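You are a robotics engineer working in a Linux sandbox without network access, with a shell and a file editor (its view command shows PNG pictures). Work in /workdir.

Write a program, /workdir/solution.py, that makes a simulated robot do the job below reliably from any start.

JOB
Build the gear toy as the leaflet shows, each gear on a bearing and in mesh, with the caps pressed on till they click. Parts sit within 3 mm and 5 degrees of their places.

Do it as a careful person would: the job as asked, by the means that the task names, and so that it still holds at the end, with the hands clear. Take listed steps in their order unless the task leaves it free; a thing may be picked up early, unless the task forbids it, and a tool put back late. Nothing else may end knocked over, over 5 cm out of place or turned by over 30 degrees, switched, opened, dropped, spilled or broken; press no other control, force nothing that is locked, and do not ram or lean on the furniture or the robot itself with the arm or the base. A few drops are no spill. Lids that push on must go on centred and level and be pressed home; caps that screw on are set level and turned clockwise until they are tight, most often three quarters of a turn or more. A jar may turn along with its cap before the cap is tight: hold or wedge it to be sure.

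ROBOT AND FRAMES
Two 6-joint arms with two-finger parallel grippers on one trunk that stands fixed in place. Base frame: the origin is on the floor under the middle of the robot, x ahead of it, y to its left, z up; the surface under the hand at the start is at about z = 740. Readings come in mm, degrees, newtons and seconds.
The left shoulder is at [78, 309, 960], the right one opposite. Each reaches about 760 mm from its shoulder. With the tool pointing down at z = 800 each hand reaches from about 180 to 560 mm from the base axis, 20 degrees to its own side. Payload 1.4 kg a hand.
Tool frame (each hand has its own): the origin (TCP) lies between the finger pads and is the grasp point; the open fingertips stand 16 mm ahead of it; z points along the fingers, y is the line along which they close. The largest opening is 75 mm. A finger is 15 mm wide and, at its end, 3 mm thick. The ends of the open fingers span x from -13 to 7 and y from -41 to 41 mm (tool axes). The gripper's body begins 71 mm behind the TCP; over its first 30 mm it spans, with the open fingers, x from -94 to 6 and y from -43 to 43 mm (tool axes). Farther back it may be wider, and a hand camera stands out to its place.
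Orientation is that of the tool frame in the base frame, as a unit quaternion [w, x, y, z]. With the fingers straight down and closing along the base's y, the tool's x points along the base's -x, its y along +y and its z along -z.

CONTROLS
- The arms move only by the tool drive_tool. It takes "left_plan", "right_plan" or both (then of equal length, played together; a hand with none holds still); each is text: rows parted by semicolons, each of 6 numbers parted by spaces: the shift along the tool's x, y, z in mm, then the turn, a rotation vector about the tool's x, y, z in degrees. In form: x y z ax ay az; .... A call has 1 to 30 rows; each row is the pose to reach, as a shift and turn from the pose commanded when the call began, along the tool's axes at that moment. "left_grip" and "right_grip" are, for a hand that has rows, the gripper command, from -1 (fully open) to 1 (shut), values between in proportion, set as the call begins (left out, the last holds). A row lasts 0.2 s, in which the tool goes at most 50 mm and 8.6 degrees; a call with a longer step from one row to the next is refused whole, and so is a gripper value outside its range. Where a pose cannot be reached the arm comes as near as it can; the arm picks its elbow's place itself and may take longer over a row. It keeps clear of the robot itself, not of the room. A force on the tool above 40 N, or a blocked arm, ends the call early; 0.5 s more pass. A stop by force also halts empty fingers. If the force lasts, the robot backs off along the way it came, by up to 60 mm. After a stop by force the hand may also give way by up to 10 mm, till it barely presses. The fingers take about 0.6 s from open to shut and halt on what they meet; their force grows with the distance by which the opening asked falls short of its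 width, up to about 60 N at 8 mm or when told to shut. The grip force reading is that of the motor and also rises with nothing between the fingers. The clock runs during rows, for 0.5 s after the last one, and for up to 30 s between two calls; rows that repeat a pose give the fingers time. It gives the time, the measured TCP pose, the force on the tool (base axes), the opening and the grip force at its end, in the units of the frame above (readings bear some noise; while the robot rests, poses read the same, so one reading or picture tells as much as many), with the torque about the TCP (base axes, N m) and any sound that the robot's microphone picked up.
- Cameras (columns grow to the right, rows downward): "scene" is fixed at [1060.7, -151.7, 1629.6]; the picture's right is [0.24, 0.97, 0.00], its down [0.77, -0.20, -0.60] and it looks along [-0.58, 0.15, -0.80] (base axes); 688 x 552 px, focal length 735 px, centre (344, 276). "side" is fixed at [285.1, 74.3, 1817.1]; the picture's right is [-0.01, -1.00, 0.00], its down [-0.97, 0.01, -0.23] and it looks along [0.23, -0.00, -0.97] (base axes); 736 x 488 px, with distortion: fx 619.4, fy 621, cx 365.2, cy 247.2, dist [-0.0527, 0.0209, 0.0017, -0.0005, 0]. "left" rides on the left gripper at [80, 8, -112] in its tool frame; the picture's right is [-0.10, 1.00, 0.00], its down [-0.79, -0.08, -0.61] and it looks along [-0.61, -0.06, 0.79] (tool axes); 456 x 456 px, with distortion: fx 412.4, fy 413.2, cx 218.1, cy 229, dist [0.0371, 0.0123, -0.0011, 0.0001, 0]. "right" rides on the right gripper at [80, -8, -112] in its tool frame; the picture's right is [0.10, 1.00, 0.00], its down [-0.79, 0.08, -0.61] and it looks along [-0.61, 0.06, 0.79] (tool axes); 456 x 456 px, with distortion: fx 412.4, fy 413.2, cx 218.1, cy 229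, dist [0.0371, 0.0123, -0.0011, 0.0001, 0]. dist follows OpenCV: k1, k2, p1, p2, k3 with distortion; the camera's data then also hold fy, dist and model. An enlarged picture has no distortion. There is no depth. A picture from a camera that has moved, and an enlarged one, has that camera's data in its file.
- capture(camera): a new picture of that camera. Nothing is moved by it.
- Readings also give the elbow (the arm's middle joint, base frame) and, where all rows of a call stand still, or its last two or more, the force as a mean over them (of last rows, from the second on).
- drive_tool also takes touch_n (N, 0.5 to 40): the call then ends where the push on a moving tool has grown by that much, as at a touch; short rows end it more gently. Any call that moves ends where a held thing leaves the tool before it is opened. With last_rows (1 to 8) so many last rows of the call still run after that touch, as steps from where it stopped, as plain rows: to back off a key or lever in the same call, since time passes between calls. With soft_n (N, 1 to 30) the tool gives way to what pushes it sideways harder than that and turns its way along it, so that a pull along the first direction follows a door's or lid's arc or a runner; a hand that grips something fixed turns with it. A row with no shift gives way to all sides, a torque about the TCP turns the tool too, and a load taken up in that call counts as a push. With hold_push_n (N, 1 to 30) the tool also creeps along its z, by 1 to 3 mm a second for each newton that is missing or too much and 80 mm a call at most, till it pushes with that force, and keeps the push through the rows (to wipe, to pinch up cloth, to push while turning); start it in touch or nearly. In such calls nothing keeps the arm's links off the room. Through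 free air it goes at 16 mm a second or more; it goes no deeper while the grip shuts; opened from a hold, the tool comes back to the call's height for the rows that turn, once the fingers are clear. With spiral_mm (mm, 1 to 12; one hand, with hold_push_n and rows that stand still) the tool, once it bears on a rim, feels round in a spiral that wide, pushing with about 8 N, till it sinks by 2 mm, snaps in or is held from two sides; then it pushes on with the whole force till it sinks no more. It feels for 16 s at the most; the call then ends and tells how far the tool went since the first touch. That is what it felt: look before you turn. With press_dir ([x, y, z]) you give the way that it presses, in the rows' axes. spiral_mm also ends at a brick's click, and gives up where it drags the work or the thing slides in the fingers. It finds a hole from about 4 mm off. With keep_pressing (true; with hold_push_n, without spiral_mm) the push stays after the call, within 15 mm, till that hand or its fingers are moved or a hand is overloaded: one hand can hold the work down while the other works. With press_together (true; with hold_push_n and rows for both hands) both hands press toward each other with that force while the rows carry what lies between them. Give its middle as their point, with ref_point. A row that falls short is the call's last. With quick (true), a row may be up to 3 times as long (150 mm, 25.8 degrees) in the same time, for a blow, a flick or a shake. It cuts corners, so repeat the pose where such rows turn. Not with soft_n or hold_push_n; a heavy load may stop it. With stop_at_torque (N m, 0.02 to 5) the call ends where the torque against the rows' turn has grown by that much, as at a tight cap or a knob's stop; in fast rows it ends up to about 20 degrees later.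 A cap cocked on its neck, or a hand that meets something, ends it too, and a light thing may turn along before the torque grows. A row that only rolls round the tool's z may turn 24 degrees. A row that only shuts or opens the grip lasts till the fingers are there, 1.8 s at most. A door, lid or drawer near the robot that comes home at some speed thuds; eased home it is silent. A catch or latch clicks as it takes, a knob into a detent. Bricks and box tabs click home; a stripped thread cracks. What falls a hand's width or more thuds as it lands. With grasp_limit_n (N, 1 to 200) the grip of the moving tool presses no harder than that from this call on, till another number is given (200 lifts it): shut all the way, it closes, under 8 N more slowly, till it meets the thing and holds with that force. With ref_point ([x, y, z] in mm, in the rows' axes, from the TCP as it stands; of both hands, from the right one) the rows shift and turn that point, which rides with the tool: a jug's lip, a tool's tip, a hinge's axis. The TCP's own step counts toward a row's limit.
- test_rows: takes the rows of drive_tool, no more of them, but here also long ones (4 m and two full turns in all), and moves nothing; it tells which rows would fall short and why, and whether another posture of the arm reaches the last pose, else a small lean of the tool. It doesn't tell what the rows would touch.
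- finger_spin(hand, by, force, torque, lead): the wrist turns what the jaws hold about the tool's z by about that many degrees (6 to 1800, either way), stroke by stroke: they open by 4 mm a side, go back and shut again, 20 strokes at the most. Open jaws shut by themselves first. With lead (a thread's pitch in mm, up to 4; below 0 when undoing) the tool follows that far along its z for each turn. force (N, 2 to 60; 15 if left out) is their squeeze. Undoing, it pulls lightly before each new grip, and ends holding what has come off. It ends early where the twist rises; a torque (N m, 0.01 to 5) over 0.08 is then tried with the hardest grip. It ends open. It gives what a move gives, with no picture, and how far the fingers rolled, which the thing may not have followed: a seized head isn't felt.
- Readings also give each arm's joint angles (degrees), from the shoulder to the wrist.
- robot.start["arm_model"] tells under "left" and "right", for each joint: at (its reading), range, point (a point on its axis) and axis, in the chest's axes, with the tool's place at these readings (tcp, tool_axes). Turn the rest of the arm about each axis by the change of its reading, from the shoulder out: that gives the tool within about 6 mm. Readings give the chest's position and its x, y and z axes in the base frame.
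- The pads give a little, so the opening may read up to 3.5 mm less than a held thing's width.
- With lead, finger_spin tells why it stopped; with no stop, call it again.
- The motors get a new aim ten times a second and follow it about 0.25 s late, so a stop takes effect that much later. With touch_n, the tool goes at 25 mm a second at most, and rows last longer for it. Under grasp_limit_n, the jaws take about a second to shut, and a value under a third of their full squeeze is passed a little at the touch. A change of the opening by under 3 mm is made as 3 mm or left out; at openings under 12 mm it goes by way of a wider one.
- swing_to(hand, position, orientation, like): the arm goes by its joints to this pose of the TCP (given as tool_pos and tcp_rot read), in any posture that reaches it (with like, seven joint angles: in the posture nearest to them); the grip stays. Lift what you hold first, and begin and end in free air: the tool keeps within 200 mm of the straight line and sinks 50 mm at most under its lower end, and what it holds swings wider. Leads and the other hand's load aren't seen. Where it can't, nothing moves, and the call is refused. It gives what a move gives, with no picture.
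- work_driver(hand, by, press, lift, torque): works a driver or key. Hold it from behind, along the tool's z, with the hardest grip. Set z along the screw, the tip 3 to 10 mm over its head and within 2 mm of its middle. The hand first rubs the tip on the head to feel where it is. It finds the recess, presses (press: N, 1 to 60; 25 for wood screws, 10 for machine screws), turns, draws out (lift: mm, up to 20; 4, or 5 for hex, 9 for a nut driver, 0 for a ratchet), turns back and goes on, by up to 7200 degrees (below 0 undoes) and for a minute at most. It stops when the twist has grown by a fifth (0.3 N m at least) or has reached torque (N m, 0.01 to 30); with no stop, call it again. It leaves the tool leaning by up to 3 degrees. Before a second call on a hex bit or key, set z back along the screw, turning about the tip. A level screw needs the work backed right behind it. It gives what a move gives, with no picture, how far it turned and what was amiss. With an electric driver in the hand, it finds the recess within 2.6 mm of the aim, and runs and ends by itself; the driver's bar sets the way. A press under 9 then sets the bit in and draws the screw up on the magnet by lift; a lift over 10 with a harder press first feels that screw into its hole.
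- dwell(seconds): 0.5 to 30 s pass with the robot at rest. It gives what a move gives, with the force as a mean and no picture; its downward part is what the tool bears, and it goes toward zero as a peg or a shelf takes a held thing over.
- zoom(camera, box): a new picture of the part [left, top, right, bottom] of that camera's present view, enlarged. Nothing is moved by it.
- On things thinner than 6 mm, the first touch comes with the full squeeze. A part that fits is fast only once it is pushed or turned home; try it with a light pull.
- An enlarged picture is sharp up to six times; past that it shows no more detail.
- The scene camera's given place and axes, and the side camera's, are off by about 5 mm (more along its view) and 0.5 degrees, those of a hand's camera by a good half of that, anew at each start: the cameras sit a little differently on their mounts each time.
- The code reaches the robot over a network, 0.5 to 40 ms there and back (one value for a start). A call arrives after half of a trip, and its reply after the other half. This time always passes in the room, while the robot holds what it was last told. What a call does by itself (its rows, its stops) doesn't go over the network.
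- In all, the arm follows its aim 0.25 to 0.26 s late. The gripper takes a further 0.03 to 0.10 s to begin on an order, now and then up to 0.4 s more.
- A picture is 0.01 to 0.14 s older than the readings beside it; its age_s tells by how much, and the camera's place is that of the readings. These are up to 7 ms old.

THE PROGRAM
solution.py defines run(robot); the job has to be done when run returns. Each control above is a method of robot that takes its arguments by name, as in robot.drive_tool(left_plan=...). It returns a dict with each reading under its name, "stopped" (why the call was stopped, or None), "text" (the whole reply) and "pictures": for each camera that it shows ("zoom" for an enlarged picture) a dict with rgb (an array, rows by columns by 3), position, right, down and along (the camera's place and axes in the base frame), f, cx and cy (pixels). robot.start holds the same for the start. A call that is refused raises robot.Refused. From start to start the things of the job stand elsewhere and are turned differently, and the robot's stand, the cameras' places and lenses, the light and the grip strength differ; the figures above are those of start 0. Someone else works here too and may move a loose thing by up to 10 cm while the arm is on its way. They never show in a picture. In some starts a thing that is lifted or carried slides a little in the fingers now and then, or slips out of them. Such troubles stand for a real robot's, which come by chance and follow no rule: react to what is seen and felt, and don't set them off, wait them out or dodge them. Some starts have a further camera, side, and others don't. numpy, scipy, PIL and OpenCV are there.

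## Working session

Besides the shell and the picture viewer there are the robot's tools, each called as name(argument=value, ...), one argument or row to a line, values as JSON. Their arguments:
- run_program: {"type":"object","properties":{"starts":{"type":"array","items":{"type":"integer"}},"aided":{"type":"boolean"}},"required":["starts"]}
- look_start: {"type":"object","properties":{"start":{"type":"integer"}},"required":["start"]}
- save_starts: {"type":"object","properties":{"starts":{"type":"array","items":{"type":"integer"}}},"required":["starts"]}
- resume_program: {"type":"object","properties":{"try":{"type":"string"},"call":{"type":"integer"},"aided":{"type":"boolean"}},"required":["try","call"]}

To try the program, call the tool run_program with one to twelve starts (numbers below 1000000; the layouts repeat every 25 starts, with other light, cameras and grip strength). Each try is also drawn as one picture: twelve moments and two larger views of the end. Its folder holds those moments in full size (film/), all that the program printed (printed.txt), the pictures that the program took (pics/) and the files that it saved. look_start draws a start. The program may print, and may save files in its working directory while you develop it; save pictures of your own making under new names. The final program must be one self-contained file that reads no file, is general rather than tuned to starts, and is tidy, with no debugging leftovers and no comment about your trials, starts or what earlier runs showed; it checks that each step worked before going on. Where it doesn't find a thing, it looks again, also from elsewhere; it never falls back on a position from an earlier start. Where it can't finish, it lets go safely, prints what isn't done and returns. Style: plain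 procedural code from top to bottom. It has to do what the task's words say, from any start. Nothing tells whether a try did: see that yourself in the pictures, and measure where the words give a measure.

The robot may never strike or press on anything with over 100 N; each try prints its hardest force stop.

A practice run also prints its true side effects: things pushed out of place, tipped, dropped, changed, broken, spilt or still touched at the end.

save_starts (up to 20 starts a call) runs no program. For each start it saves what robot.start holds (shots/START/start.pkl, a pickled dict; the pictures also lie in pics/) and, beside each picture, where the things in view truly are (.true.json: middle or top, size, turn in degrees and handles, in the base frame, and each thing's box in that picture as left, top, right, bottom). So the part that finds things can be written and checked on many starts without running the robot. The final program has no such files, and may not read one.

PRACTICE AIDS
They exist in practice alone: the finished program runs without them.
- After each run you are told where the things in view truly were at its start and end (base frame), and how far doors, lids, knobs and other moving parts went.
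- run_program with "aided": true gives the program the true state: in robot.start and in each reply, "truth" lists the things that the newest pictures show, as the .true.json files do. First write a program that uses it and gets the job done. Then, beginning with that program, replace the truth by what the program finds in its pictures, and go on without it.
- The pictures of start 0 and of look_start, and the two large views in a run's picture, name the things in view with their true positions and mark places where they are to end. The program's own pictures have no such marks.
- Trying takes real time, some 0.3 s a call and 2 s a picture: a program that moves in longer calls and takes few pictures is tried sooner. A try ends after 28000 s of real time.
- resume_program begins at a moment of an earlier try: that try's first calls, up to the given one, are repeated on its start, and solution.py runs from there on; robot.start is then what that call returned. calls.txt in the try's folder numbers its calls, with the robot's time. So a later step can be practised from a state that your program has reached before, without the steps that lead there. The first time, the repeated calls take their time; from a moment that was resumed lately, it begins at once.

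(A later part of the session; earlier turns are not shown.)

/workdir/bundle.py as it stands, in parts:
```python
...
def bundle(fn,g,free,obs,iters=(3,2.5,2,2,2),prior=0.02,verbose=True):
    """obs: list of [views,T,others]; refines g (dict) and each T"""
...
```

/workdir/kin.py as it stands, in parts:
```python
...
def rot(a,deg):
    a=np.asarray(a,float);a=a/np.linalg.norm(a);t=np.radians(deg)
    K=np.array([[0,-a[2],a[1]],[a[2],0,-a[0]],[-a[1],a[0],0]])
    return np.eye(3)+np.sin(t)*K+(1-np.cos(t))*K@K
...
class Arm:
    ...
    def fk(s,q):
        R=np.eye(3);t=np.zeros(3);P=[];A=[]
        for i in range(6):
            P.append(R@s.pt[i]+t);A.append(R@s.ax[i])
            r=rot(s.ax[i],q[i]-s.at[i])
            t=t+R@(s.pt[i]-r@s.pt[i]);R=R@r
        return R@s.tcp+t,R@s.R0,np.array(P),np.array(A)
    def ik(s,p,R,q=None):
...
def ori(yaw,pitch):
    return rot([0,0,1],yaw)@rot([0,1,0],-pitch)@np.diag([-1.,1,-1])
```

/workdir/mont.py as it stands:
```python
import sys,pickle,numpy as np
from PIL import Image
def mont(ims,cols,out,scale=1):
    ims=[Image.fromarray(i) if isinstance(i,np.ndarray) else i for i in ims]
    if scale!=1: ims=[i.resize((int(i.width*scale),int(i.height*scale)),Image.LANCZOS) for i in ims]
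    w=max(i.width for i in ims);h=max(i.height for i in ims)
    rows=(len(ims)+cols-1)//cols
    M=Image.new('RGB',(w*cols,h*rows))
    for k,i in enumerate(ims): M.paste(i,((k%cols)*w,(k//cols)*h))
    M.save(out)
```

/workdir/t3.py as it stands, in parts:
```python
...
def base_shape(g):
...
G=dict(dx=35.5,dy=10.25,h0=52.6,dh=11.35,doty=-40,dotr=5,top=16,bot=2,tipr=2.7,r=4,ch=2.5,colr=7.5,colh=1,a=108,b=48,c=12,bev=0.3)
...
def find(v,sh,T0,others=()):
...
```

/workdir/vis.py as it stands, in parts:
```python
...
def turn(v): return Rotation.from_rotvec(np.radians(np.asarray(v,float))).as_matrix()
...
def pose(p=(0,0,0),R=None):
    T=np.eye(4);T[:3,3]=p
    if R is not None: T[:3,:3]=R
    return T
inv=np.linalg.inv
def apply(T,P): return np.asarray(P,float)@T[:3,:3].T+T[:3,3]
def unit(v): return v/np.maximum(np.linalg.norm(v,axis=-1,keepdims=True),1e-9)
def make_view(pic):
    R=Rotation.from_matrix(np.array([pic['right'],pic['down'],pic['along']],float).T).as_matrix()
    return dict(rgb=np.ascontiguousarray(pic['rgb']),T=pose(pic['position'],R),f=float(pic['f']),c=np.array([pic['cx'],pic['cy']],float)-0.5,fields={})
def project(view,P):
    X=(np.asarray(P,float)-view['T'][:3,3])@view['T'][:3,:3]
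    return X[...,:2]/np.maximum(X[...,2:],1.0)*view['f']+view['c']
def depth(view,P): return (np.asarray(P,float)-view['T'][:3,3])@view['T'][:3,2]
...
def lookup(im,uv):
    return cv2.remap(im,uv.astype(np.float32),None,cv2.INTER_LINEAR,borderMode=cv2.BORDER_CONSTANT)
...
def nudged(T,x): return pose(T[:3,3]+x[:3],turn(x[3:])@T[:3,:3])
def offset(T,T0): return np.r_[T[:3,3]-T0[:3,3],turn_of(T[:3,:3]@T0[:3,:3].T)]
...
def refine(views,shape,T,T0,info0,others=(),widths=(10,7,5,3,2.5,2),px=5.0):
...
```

View /workdir/m1.png

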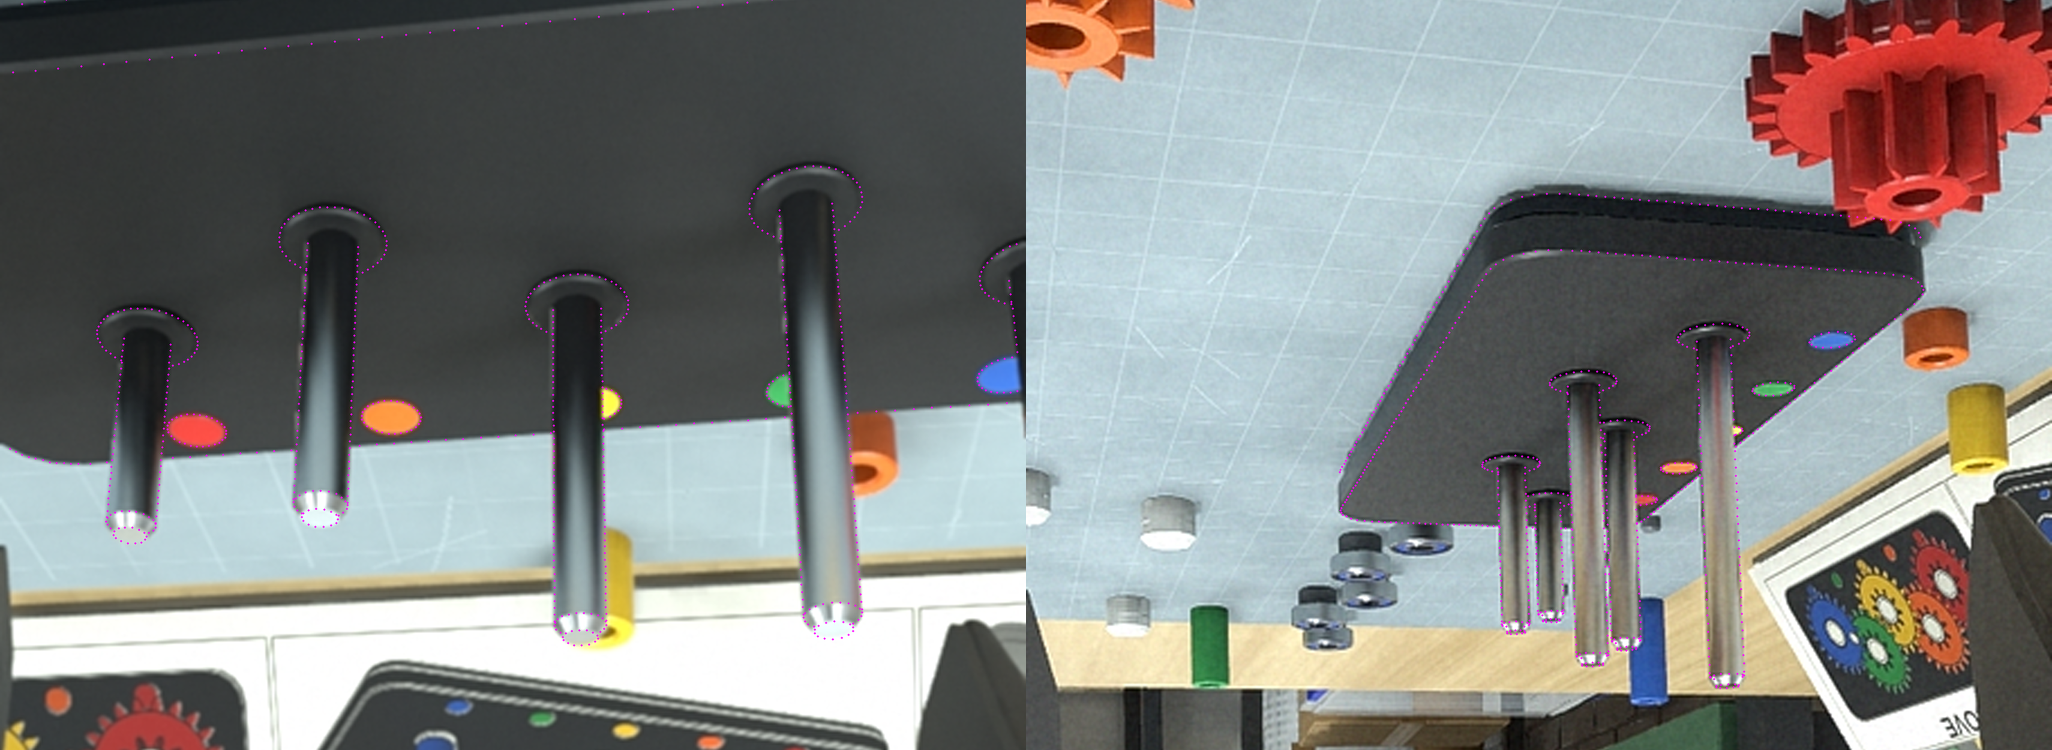

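```bash
cd /workdir; cat > t5.py <<'EOF'
from t3 import *
import t3
G.update({'dy': 10.23, 'h0': 54.1, 'dh': 11, 'doty': -39.64, 'dotr': 5.22, 'bot': 3.56, 'tipr': 2.58, 'r': 3.84, 'ch': 2.18, 'colr': 8.2, 'colh': 1.16, 'a': 109.24, 'b': 48.91, 'c': 13.5, 'bev': 0.44})
if __name__=='__main__':
  T0=pose([560,-14,749],turn([0,0,91]));sh=base_shape(G)
  out={}
  for run in ('0','25','50'):
    L=pickle.load(open(f'runs/004_start{run}/log.pkl','rb'));o=[];prev=None
    for l in L:
        v=make_view(l['pics'][0])
        if l['tag']=='small': T,sc,info=refine([v],sh,v['T']@inv(prev[0])@prev[1] if False else prev[1],T0,np.eye(6)*1e-3,(),(12,10,7,5,3,2.5,2,2))
        else: T,sc,info=find(v,sh,T0)
        if len(l['pics'])>1:
            v2=make_view(l['pics'][1]);v['T']=v2['T']
            T,sc,info=refine([v,v2],sh,T,T,np.eye(6)*1e-3,(),(3,3,2,2))
        prev=v['T'],T
        o.append(dict(tag=l['tag'],h=l['h'],r=l['r'],cam=v['T'],T=T,sc=sc,info=info,p=l['p']))
    print(run,np.round([x['sc'] for x in o],2)[:24]);out[run]=o
    del L
  pickle.dump(out,open('cal.pkl','wb'))
EOF
python3 t5.py
cat > t6.py <<'EOF'
from kin import *
from vis import *
from scipy.optimize import least_squares
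np.set_printoptions(precision=2,suppress=True,linewidth=170)
s=pickle.load(open('shots/0/start.pkl','rb'));out=pickle.load(open('cal.pkl','rb'))
B=pose([560,-14,749],turn([0,0,91]))
def grav(a,q):
    p,R,P,A=a.fk(q);C=[(P[1]+P[2])/2,(P[2]+P[3])/2,P[4],P[5],p+R@[-44,0,-90]];m=[1.4,1.0,.4,.35,.8];first=[1,2,3,4,5]
    return np.array([sum(A[j]@np.cross((C[k]-P[j])/1000,[0,0,-9.8*m[k]]) for k in range(5) if first[k]>=j) for j in range(6)])
for run in out:
  for h in ('right','left'):
    a=Arm(s,h);sp=make_view(s['pictures'][h]);M=inv(pose(a.tcp,a.R0))@sp['T']
    D=[]
    for o in out[run]:
        if o['h']!=h or o['tag']!='far' or o['sc']<.5: continue
        Tt=o['cam']@inv(M);q,_=a.ik(Tt[:3,3],Tt[:3,:3],np.array(o['r'][h+'_joint angles'])[J]);D.append((q,grav(a,q),inv(o['cam'])@o['T']))
    for mode in (0,1,2):
        def res(x,raw=False):
            r=[]
            for q,g,X in D:
                p,R,_,_=a.fk(q+x[:6]+(mode>0)*x[18:24]*g+(mode>1)*x[24:30]*np.tanh(g/.1));cam=pose(p,R)@M@nudged(np.eye(4),x[6:12])
                r.append(offset(cam@X,nudged(B,x[12:18])))
            r=np.array(r)
            if raw: return r
            return np.r_[(r/[1,1,1,.25,.25,.25]).ravel(),x/np.r_[[3]*6,3,3,3,.4,.4,.4,.5,.5,.3,.01,.01,.4,[1]*12]]
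        f=least_squares(res,np.zeros(30),loss='soft_l1');x=f.x
        print(run,h,len(D),'mode',mode,'rms',res(x,True).std(0),'off',x[:6],*(('comp',x[18:24]) if mode else ()),*(('bl',x[24:],'mount',x[6:12]) if mode>1 else ()))
EOF
python3 t6.py
```

```text
0 [0.68 0.75 0.72 0.71 0.68 0.7  0.75 0.7  0.75 0.7  0.68 0.67 0.71 0.68
 0.71 0.71 0.69 0.68 0.72 0.68 0.62 0.66 0.7  0.7 ]
25 [0.65 0.72 0.65 0.67 0.6  0.67 0.6  0.64 0.7  0.66 0.63 0.63 0.68 0.65
 0.64 0.64 0.63 0.62 0.64 0.64 0.58 0.62 0.66 0.66]
50 [0.73 0.76 0.71 0.68 0.66 0.74 0.68 0.72 0.73 0.71 0.67 0.67 0.72 0.71
 0.72 0.71 0.67 0.7  0.73 0.69 0.63 0.68 0.69 0.69]
0 right 22 mode 0 rms [0.86 0.99 1.38 0.22 0.43 0.24] off [-0.67 -0.05  0.32 -1.02 -1.71  1.52]
0 right 22 mode 1 rms [0.8  0.98 1.13 0.22 0.44 0.24] off [-0.65 -0.52  1.34 -1.37 -1.68  1.6 ] comp [-0.    0.04 -0.14  0.39  0.13 -0.  ]
0 right 22 mode 2 rms [0.78 0.99 1.11 0.23 0.45 0.23] off [-0.65 -0.45  1.13 -1.08 -1.68  1.59] comp [ 0.    0.04 -0.12  0.29  0.17 -0.  ] bl [ 0.   -0.05  0.12 -0.26 -0.08 -0.  ] mount [ 1.61 -1.   -3.66 -0.05 -0.33 -0.29]
0 left 22 mode 0 rms [0.91 1.75 0.98 0.11 0.25 0.21] off [ 0.4   0.29  0.09  2.11  0.7  -0.02]
0 left 22 mode 1 rms [0.94 1.98 0.94 0.11 0.26 0.2 ] off [ 0.25  1.07 -0.94  2.13  0.72 -0.08] comp [ 0.   -0.04  0.07  0.26  0.32  0.  ]
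0 left 22 mode 2 rms [0.96 1.72 1.   0.13 0.25 0.19] off [ 0.24  0.88 -0.64  2.    0.79 -0.01] comp [ 0.   -0.03  0.02  0.54 -0.15  0.  ] bl [-0.    0.09 -0.07  0.14  0.3   0.  ] mount [ 0.22  2.74  3.57 -0.16  0.19  0.13]
25 right 22 mode 0 rms [1.14 1.01 1.3  0.14 0.37 0.2 ] off [-0.7  -0.03  0.43 -1.16 -1.76  1.34]
25 right 22 mode 1 rms [1.1  1.01 1.12 0.13 0.41 0.2 ] off [-0.64 -0.85  0.12 -1.27 -1.74  1.44] comp [ 0.    0.05  0.14  0.04  0.54 -0.  ]
25 right 22 mode 2 rms [1.1  0.98 1.09 0.13 0.43 0.19] off [-0.64 -0.74 -0.04 -1.11 -1.74  1.4 ] comp [ 0.    0.05  0.17 -0.16  0.61 -0.  ] bl [-0.   -0.08 -0.   -0.11 -0.14 -0.  ] mount [ 3.61  0.39 -9.54 -0.28 -0.3  -0.37]
25 left 22 mode 0 rms [0.81 1.34 0.7  0.12 0.41 0.23] off [ 0.17  0.48 -0.05  2.08  0.68 -0.18]
25 left 22 mode 1 rms [0.66 1.61 0.76 0.11 0.39 0.2 ] off [ 0.02  1.09 -0.48  2.07  0.71 -0.26] comp [-0.   -0.03 -0.05  0.59  0.6   0.  ]
25 left 22 mode 2 rms [0.7  1.37 0.82 0.12 0.39 0.18] off [-0.    0.93 -0.31  1.87  0.78 -0.21] comp [-0.   -0.02 -0.08  0.89  0.24  0.  ] bl [-0.    0.1  -0.03  0.15  0.27  0.  ] mount [1.17 3.03 5.78 0.04 0.38 0.19]
50 right 22 mode 0 rms [0.79 1.03 0.86 0.17 0.11 0.16] off [-0.77  0.09  0.03 -0.85 -1.6   1.32]
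50 right 22 mode 1 rms [0.69 1.01 0.75 0.13 0.13 0.17] off [-0.65 -0.96 -0.08 -1.24 -1.52  1.51] comp [ 0.    0.07  0.15  0.11  0.28 -0.  ]
50 right 22 mode 2 rms [0.67 0.97 0.73 0.14 0.14 0.17] off [-0.66 -0.83 -0.21 -1.11 -1.53  1.48] comp [-0.    0.07  0.17 -0.07  0.4  -0.  ] bl [-0.   -0.09 -0.02 -0.07 -0.14 -0.  ] mount [ 3.47  0.46 -0.7  -0.37 -0.04 -0.12]
50 left 22 mode 0 rms [0.91 1.56 1.06 0.15 0.26 0.22] off [0.13 0.5  0.01 1.95 0.66 0.11]
50 left 22 mode 1 rms [0.92 1.74 0.94 0.16 0.27 0.18] off [ 0.    1.13 -0.84  2.08  0.64 -0.01] comp [-0.   -0.04  0.06  0.29  0.67  0.  ]
50 left 22 mode 2 rms [0.94 1.55 0.96 0.16 0.26 0.17] off [ 0.01  0.91 -0.64  1.97  0.69  0.05] comp [ 0.   -0.03  0.04  0.48  0.31  0.  ] bl [ 0.    0.1  -0.07  0.09  0.24  0.  ] mount [ 1.33  1.07  1.01 -0.19  0.24  0.11]
```

```bash
cd /workdir
cat > solution.py <<'EOF'
import numpy as np,time,os,pickle,sys
sys.path.insert(0,'/workdir')
from kin import *
from vis import *
def run(robot):
    log=[];A={h:Arm(robot.start,h) for h in ('left','right')}
    OFF={'right':np.array([-.7,0,.3,-1.05,-1.7,1.4]),'left':np.array([.25,.4,0,2.05,.68,0])}
    def swing(h,p,R):
        a=A[h];q,n=a.ik(np.array(p,float),R)
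        if n>1: print('unreach',h,p);return None
        p,R,_,_=a.fk(q-OFF[h])
        try: robot.swing_to(hand=h,position=[float(x) for x in p],orientation=list(Rot.from_matrix(R).as_quat(scalar_first=True)))
        except robot.Refused as e: print('refused',h,p,e);return None
        r=robot.dwell(seconds=.5)
        q=np.array(r[h+'_joint angles'])[J];p,R,_,_=a.fk(q+OFF[h]);p0,R0,_,_=a.fk(q)
        return r,pose(p,R),pose(p,R)@inv(pose(p0,R0))
    def shot(cam,v,P,half):
        u=project(v,P);s=max(half*v['f']/depth(v,P),38 if cam!='scene' else 57)
        return robot.zoom(camera=cam,box=[int(u[0]-s),int(u[1]-s),int(u[0]+s),int(u[1]+s)])['pictures']['zoom']
    V={c:make_view(p) for c,p in robot.start['pictures'].items()}
    M={h:inv(pose(A[h].tcp,A[h].R0))@V[h]['T'] for h in A}
    home={'left':[250,430,1000],'right':[250,-430,1000]}
    for h in home: swing(h,home[h],ori(0,0))
    things=[('right','green',[499,-339,765],24),('right','bearing',[550,-250,760],17),('right','cap',[418,-144,756],16),('right','orange',[638,36,754],15),('left','gear',[540,240,762],37),('left','crank',[414,289,768],37),('left','ogear',[417,180,762],37)]
    for h,name,P,half in things:
        P=np.array(P,float);rad=np.degrees(np.arctan2(P[1]-(300 if h=='left' else -300),P[0]-60))
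        for yaw,pitch,back in ((0,-15,60),(50,0,50),(-50,5,50),(0,25,45),(40,35,45),(-35,35,45),(0,44,60)):
            R=ori(rad+yaw,pitch);o=swing(h,P-R[:,2]*back*(1+(name=='orange')*1.5)+[0,0,25+(name=='orange')*20],R)
            if o is None: continue
            r,T,E=o;v=dict(V[h],T=T@M[h]);pic=shot(h,v,P,half)
            log.append(dict(name=name,h=h,P=P,pic=pic,E=E,T=T))
        swing(h,home[h],ori(0,0))
        log.append(dict(name=name,h='scene',P=P,pic=shot('scene',V['scene'],P,half),E=np.eye(4)))
    # gripper views
    P=np.array([400,-150,960.]);eye=V['scene']['T'][:3,3];d=unit(P-eye)
    for g in (-1,0.4,1):
        r=robot.drive_tool(right_plan='0 0 0 0 0 0;0 0 0 0 0 0',right_grip=g,left_plan='0 0 0 0 0 0;0 0 0 0 0 0',left_grip=g)
        for h in home: log.append(dict(name='own',h=h,w=r[h+'_grip_width'],pic=robot.zoom(camera=h,box=[0,0,456,456])['pictures']['zoom'],pic2=robot.zoom(camera=h,box=[100,120,340,360])['pictures']['zoom']))
        if g==1: break
        for k,(ax,sg) in enumerate(((1,1),(0,-1),(2,-1),(0,1))):
            best=None
            for a in range(0,360,15):
                u=rot(d,a)@unit(np.cross(d,[0,0,1]));C=[None]*3;C[ax]=sg*d;C[(ax+1)%3]=u;C[(ax+2)%3]=np.cross(sg*d,u);R=np.array(C).T
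                q,n=A['right'].ik(P,R);c=np.abs((q-A['right'].rng.mean(1))/np.ptp(A['right'].rng,axis=1))[3:].max()
                if n<1 and (best is None or c<best[0]): best=c,R
            if best is None: print('none',k);continue
            o=swing('right',P,best[1])
            if o is None: continue
            r,T,E=o
            log.append(dict(name='grip',k=k,w=r['right_grip_width'],T=T,pic=shot('scene',V['scene'],apply(T,[-10,0,-70]),130),pic2=shot('scene',V['scene'],apply(T,[-10,0,-20]),55)))
        swing('right',home['right'],ori(0,0))
    pickle.dump(log,open('log.pkl','wb'))
EOF
```

```text
(no output)
```

run_program(
  starts=[0],
)

```text
start 0: the program crashed; ended at 54 s after 70 calls; force stops 0; side effects: none; picture: runs/005_start0/film.png
truly, at the start (base frame, mm): gear toy base middle [560.0, -14.0, 798.0], turned 91.0 degrees; skate bearing middle [550.0, -160.0, 760.0], turned -90.0 degrees; double gear middle [569.0, 154.0, 762.0], turned 170.0 degrees; axle spacer middle [638.0, 36.0, 754.0], turned -97.0 degrees; skate bearing middle [538.0, -205.0, 760.0], turned -90.0 degrees; double gear middle [417.0, 180.0, 762.0], turned -9.0 degrees; axle spacer middle [679.0, -16.0, 760.0], turned -139.0 degrees; skate bearing middle [550.0, -250.0, 760.0], turned -90.0 degrees; double gear middle [540.0, 240.0, 762.0], turned -16.0 degrees; axle spacer middle [499.0, -339.0, 765.0], turned -53.0 degrees; skate bearing middle [538.0, -295.0, 760.0], turned -90.0 degrees; double gear middle [673.0, 305.0, 762.0], turned -134.0 degrees; axle spacer middle [682.0, -301.0, 771.0], turned 97.0 degrees; skate bearing middle [550.0, -340.0, 760.0], turned -90.0 degrees; crank gear middle [414.0, 289.0, 768.0], turned -106.0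 degrees; axle cap middle [418.0, -144.0, 756.0], turned 6.0 degrees
truly, at the end (base frame, mm): gear toy base middle [560.0, -14.0, 798.0], turned 91.0 degrees; skate bearing middle [550.0, -160.0, 760.0], turned -90.0 degrees; double gear middle [569.0, 154.0, 762.0], turned 170.0 degrees; axle spacer middle [638.0, 36.0, 754.0], turned -97.0 degrees; skate bearing middle [538.0, -205.0, 760.0], turned -90.0 degrees; double gear middle [417.0, 180.0, 762.0], turned -9.0 degrees; axle spacer middle [679.0, -16.0, 760.0], turned -139.0 degrees; skate bearing middle [550.0, -250.0, 760.0], turned -90.0 degrees; double gear middle [540.0, 240.0, 762.0], turned -16.0 degrees; axle spacer middle [499.0, -339.0, 765.0], turned -53.0 degrees; skate bearing middle [538.0, -295.0, 760.0], turned -90.0 degrees; double gear middle [673.0, 305.0, 762.0], turned -134.0 degrees; axle spacer middle [682.0, -301.0, 771.0], turned 97.0 degrees; skate bearing middle [550.0, -340.0, 760.0], turned -90.0 degrees; crank gear middle [414.0, 289.0, 768.0], turned -106.0 degrees; axle cap middle [418.0, -144.0, 756.0], turned 6.0 degrees
unreach right [ 514.46822322 -340.37417017  847.95554958]
unreach right [ 565.44892137 -248.42357945  842.95554958]
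unreach right [ 432.23624934 -137.7964947   838.95554958]
unreach right [671.5638122   55.51114343 943.88887394]
unreach right [638.  36. 924.]
unreach right [627.75153362  39.69572272 923.52433726]
unreach right [596.89595384  12.10560638 900.95962604]
unreach right [616.11043244 -24.70111706 891.15460498]
unreach right [573.70178637  41.43309348 891.15460498]
Traceback (most recent call last):
  File "solution.py", line 30, in run
    r,T,E=o;v=dict(V[h],T=T@M[h]);pic=shot(h,v,P,half)
                                      ~~~~^^^^^^^^^^^^
  File "solution.py", line 19, in shot
    return robot.zoom(camera=cam,box=[int(u[0]-s),int(u[1]-s),int(u[0]+s),int(u[1]+s)])['pictures']['zoom']
           ~~~~~~~~~~^^^^^^^^^^^^^^^^^^^^^^^^^^^^^^^^^^^^^^^^^^^^^^^^^^^^^^^^^^^^^^^^^^
Refused: -29 is not a number from 0 to 456
```

```bash
cd /workdir; python3 -c "
from mont import *
import glob
L=pickle.load(open(sorted(glob.glob('runs/*_start0/log.pkl'))[-1],'rb'))
print([(l['name'],l.get('w'),l.get('k')) for l in L if l['name'] in ('own','grip')])
ims=[]
for n in ('green','bearing','cap','gear','crank'):
    x=[l['pic']['rgb'][::-1,::-1] for l in L if l['name']==n and l['h']!='scene'];ims+=[x[0],x[len(x)//2],x[-1]]
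mont(ims,5,'m1.png',0.85)
"
```

```text
Traceback (most recent call last):
  File "<string>", line 5, in <module>
    print([(l['name'],l.get('w'),l.get('k')) for l in L if l['name'] in ('own','grip')])
                                                           ~^^^^^^^^
KeyError: 'name'
```

View /workdir/m1.png

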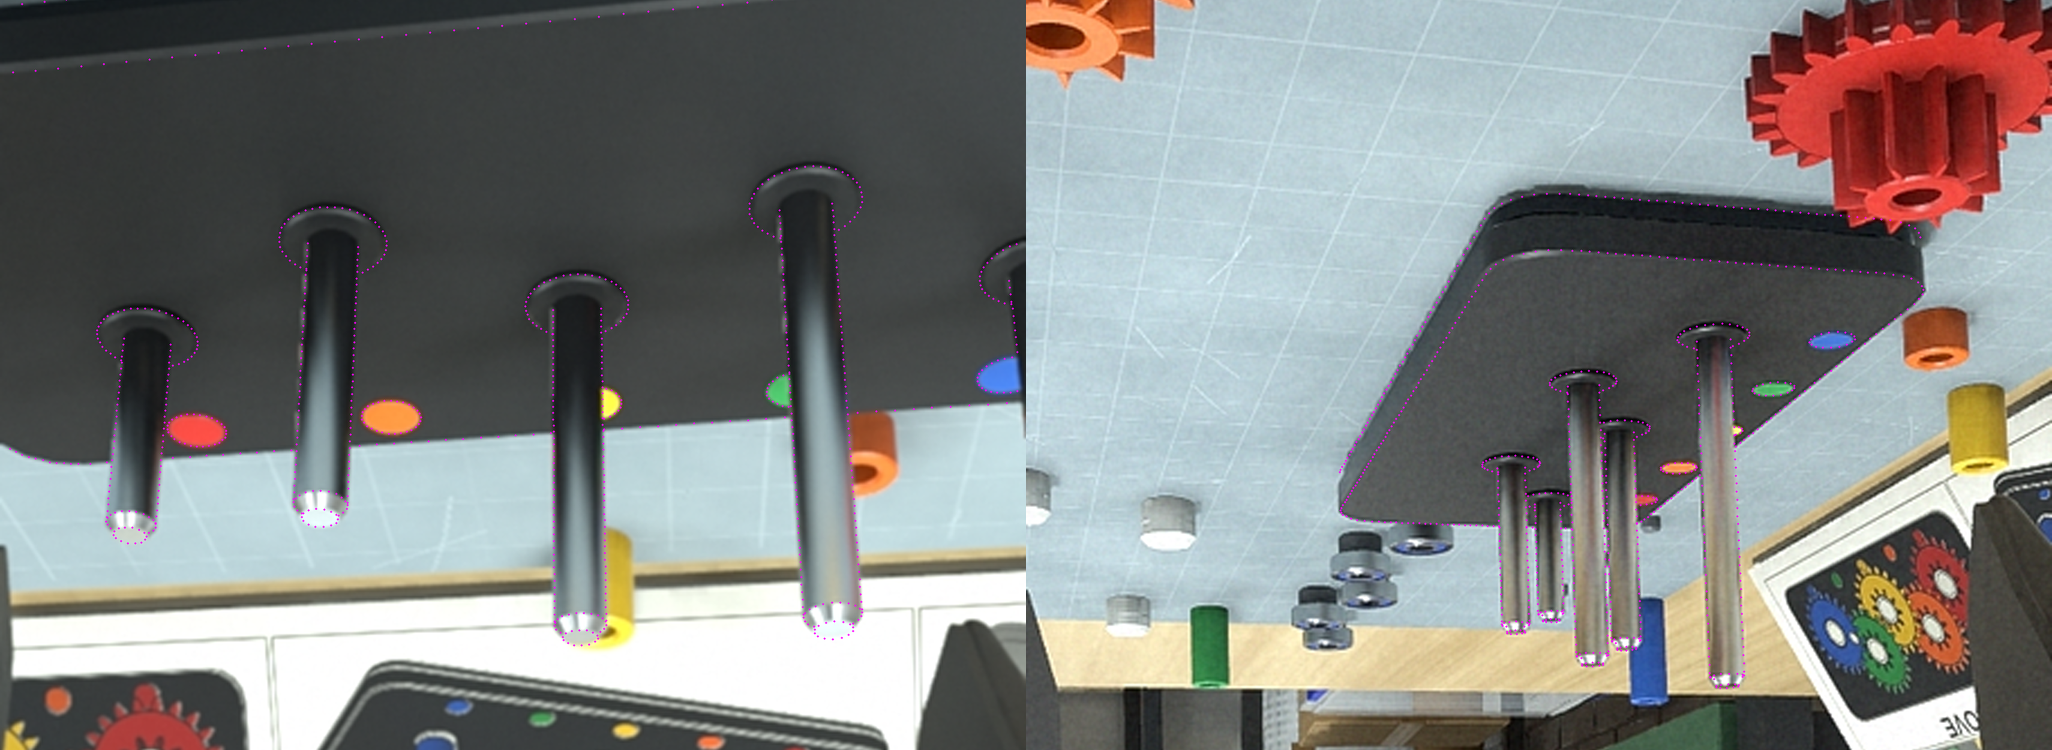

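```bash
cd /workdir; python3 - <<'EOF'
s=open('solution.py').read()
s=s.replace("        return robot.zoom(camera=cam,box=[int(u[0]-s)","        s=min(s,220);u=np.clip(u,s+1,np.array(v['rgb'].shape[1::-1])-s-1)\n        return robot.zoom(camera=cam,box=[int(u[0]-s)")
s=s.replace("('right','orange',[638,36,754],15),","").replace("print('unreach',h,p);","")
s=s.replace("P-R[:,2]*back*(1+(name=='orange')*1.5)+[0,0,25+(name=='orange')*20]","P-R[:,2]*back+R[:,0]*(half-15)+[0,0,22]")
open('solution.py','w').write(s)
EOF
```

```text
(no output)
```

run_program(
  starts=[0],
)

```text
start 0: the program ran to its end; ended at 130 s after 182 calls; force stops 0; side effects: none; picture: runs/006_start0/film.png
truly, at the start (base frame, mm): gear toy base middle [560.0, -14.0, 798.0], turned 91.0 degrees; skate bearing middle [550.0, -160.0, 760.0], turned -90.0 degrees; double gear middle [569.0, 154.0, 762.0], turned 170.0 degrees; axle spacer middle [638.0, 36.0, 754.0], turned -97.0 degrees; skate bearing middle [538.0, -205.0, 760.0], turned -90.0 degrees; double gear middle [417.0, 180.0, 762.0], turned -9.0 degrees; axle spacer middle [679.0, -16.0, 760.0], turned -139.0 degrees; skate bearing middle [550.0, -250.0, 760.0], turned -90.0 degrees; double gear middle [540.0, 240.0, 762.0], turned -16.0 degrees; axle spacer middle [499.0, -339.0, 765.0], turned -53.0 degrees; skate bearing middle [538.0, -295.0, 760.0], turned -90.0 degrees; double gear middle [673.0, 305.0, 762.0], turned -134.0 degrees; axle spacer middle [682.0, -301.0, 771.0], turned 97.0 degrees; skate bearing middle [550.0, -340.0, 760.0], turned -90.0 degrees; crank gear middle [414.0, 289.0, 768.0], turned -106.0 degrees; axle cap middle [418.0, -144.0, 756.0], turned 6.0 degrees
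truly, at the end (base frame, mm): gear toy base middle [560.0, -14.0, 798.0], turned 91.0 degrees; skate bearing middle [550.0, -160.0, 760.0], turned -90.0 degrees; double gear middle [569.0, 154.0, 762.0], turned 170.0 degrees; axle spacer middle [638.0, 36.0, 754.0], turned -97.0 degrees; skate bearing middle [538.0, -205.0, 760.0], turned -90.0 degrees; double gear middle [417.0, 180.0, 762.0], turned -9.0 degrees; axle spacer middle [679.0, -16.0, 760.0], turned -139.0 degrees; skate bearing middle [550.0, -250.0, 760.0], turned -90.0 degrees; double gear middle [540.0, 240.0, 762.0], turned -16.0 degrees; axle spacer middle [499.0, -339.0, 765.0], turned -53.0 degrees; skate bearing middle [538.0, -295.0, 760.0], turned -90.0 degrees; double gear middle [673.0, 305.0, 762.0], turned -134.0 degrees; axle spacer middle [682.0, -301.0, 771.0], turned 97.0 degrees; skate bearing middle [550.0, -340.0, 760.0], turned -90.0 degrees; crank gear middle [414.0, 289.0, 768.0], turned -106.0 degrees; axle cap middle [418.0, -144.0, 756.0], turned 6.0 degrees
none 2
none 2
```

```bash
cd /workdir; python3 -c "
from mont import *
import glob
L=pickle.load(open(sorted(glob.glob('runs/*_start0/log.pkl'))[-1],'rb'))
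print([(l['name'],l.get('w'),l.get('k')) for l in L if l['name'] in ('own','grip')])
ims=[]
for n in ('green','bearing','cap','gear','crank'):
    x=[l['pic']['rgb'][::-1,::-1] for l in L if l['name']==n and l['h']!='scene'];ims+=[x[0],x[len(x)//2],x[-1]]
mont(ims,5,'m1.png',0.85)
"
```

```text
[('own', 75.1, None), ('own', 75.1, None), ('grip', 75.1, 0), ('grip', 75.1, 1), ('grip', 75.1, 3), ('own', 22.1, None), ('own', 23.1, None), ('grip', 23.1, 0), ('grip', 23.1, 1), ('grip', 23.1, 3), ('own', 0.0, None), ('own', 0.0, None)]
```

View /workdir/m1.png

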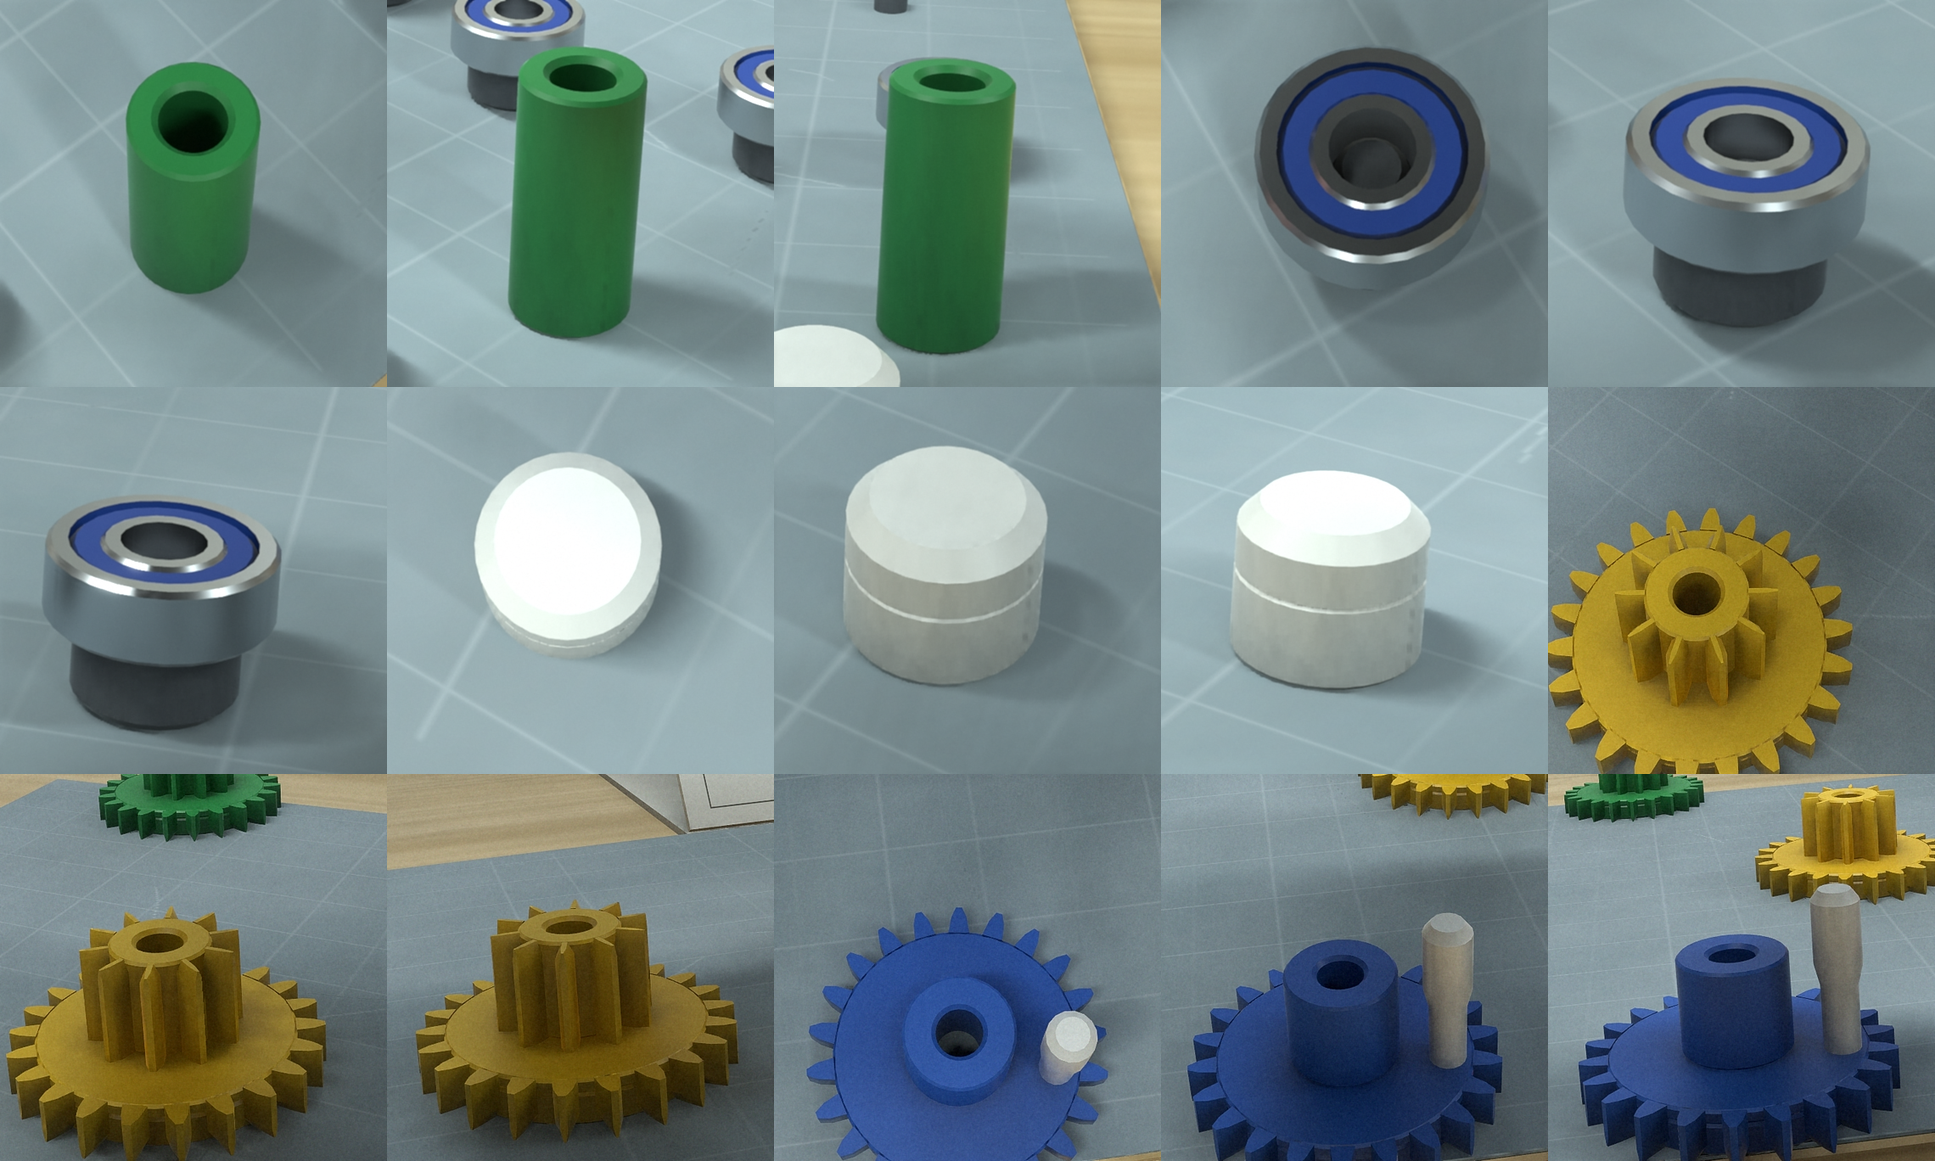

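```bash
cd /workdir; cat > t7.py <<'EOF'
from mont import *
from vis import *
L=pickle.load(open('runs/006_start0/log.pkl','rb'))
def ortho(pic,T,ax,off,lim,s):
    v=make_view(pic);(a0,a1),(b0,b1)=lim
    a,b=np.meshgrid(np.arange(a0,a1,1/s),np.arange(b0,b1,1/s));P=np.zeros(a.shape+(3,));P[...,ax[0]]=a;P[...,ax[1]]=b;P[...,3-sum(ax)]=off
    im=lookup(v['rgb'],project(v,apply(T,P)));im=(255*(im/255.)**.6).astype(np.uint8);st=10 if s>5 else 20
    for x in range(-200,200,st):
        cv2.line(im,(int((x-a0)*s),0),(int((x-a0)*s),2000),(255,0,0) if x else (0,255,0),1);cv2.putText(im,str(x),(int((x-a0)*s)+2,12),0,.4,(0,0,255))
        cv2.line(im,(0,int((x-b0)*s)),(2000,int((x-b0)*s)),(255,0,0) if x else (0,255,0),1);cv2.putText(im,str(x),(2,int((x-b0)*s)-2),0,.4,(0,0,255))
    return im
g=[l for l in L if l['name']=='grip']
if __name__=='__main__':
  ims=[ortho(g[3]['pic'],g[3]['T'],(0,2),0,((-120,120),(-200,30)),2.7),ortho(g[3]['pic2'],g[3]['T'],(0,2),-12,((-60,30),(-60,26)),7),ortho(g[0]['pic2'],g[0]['T'],(0,2),-38,((-60,30),(-60,26)),7),
     ortho(g[1]['pic'],g[1]['T'],(1,2),0,((-120,120),(-200,30)),2.7),ortho(g[4]['pic2'],g[4]['T'],(1,2),0,((-45,45),(-60,26)),7),ortho(g[5]['pic'],g[5]['T'],(1,2),-50,((-120,120),(-200,30)),2.7)]
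  mont(ims,3,'m1.png')
EOF
python3 t7.py
```

```text
(no output)
```

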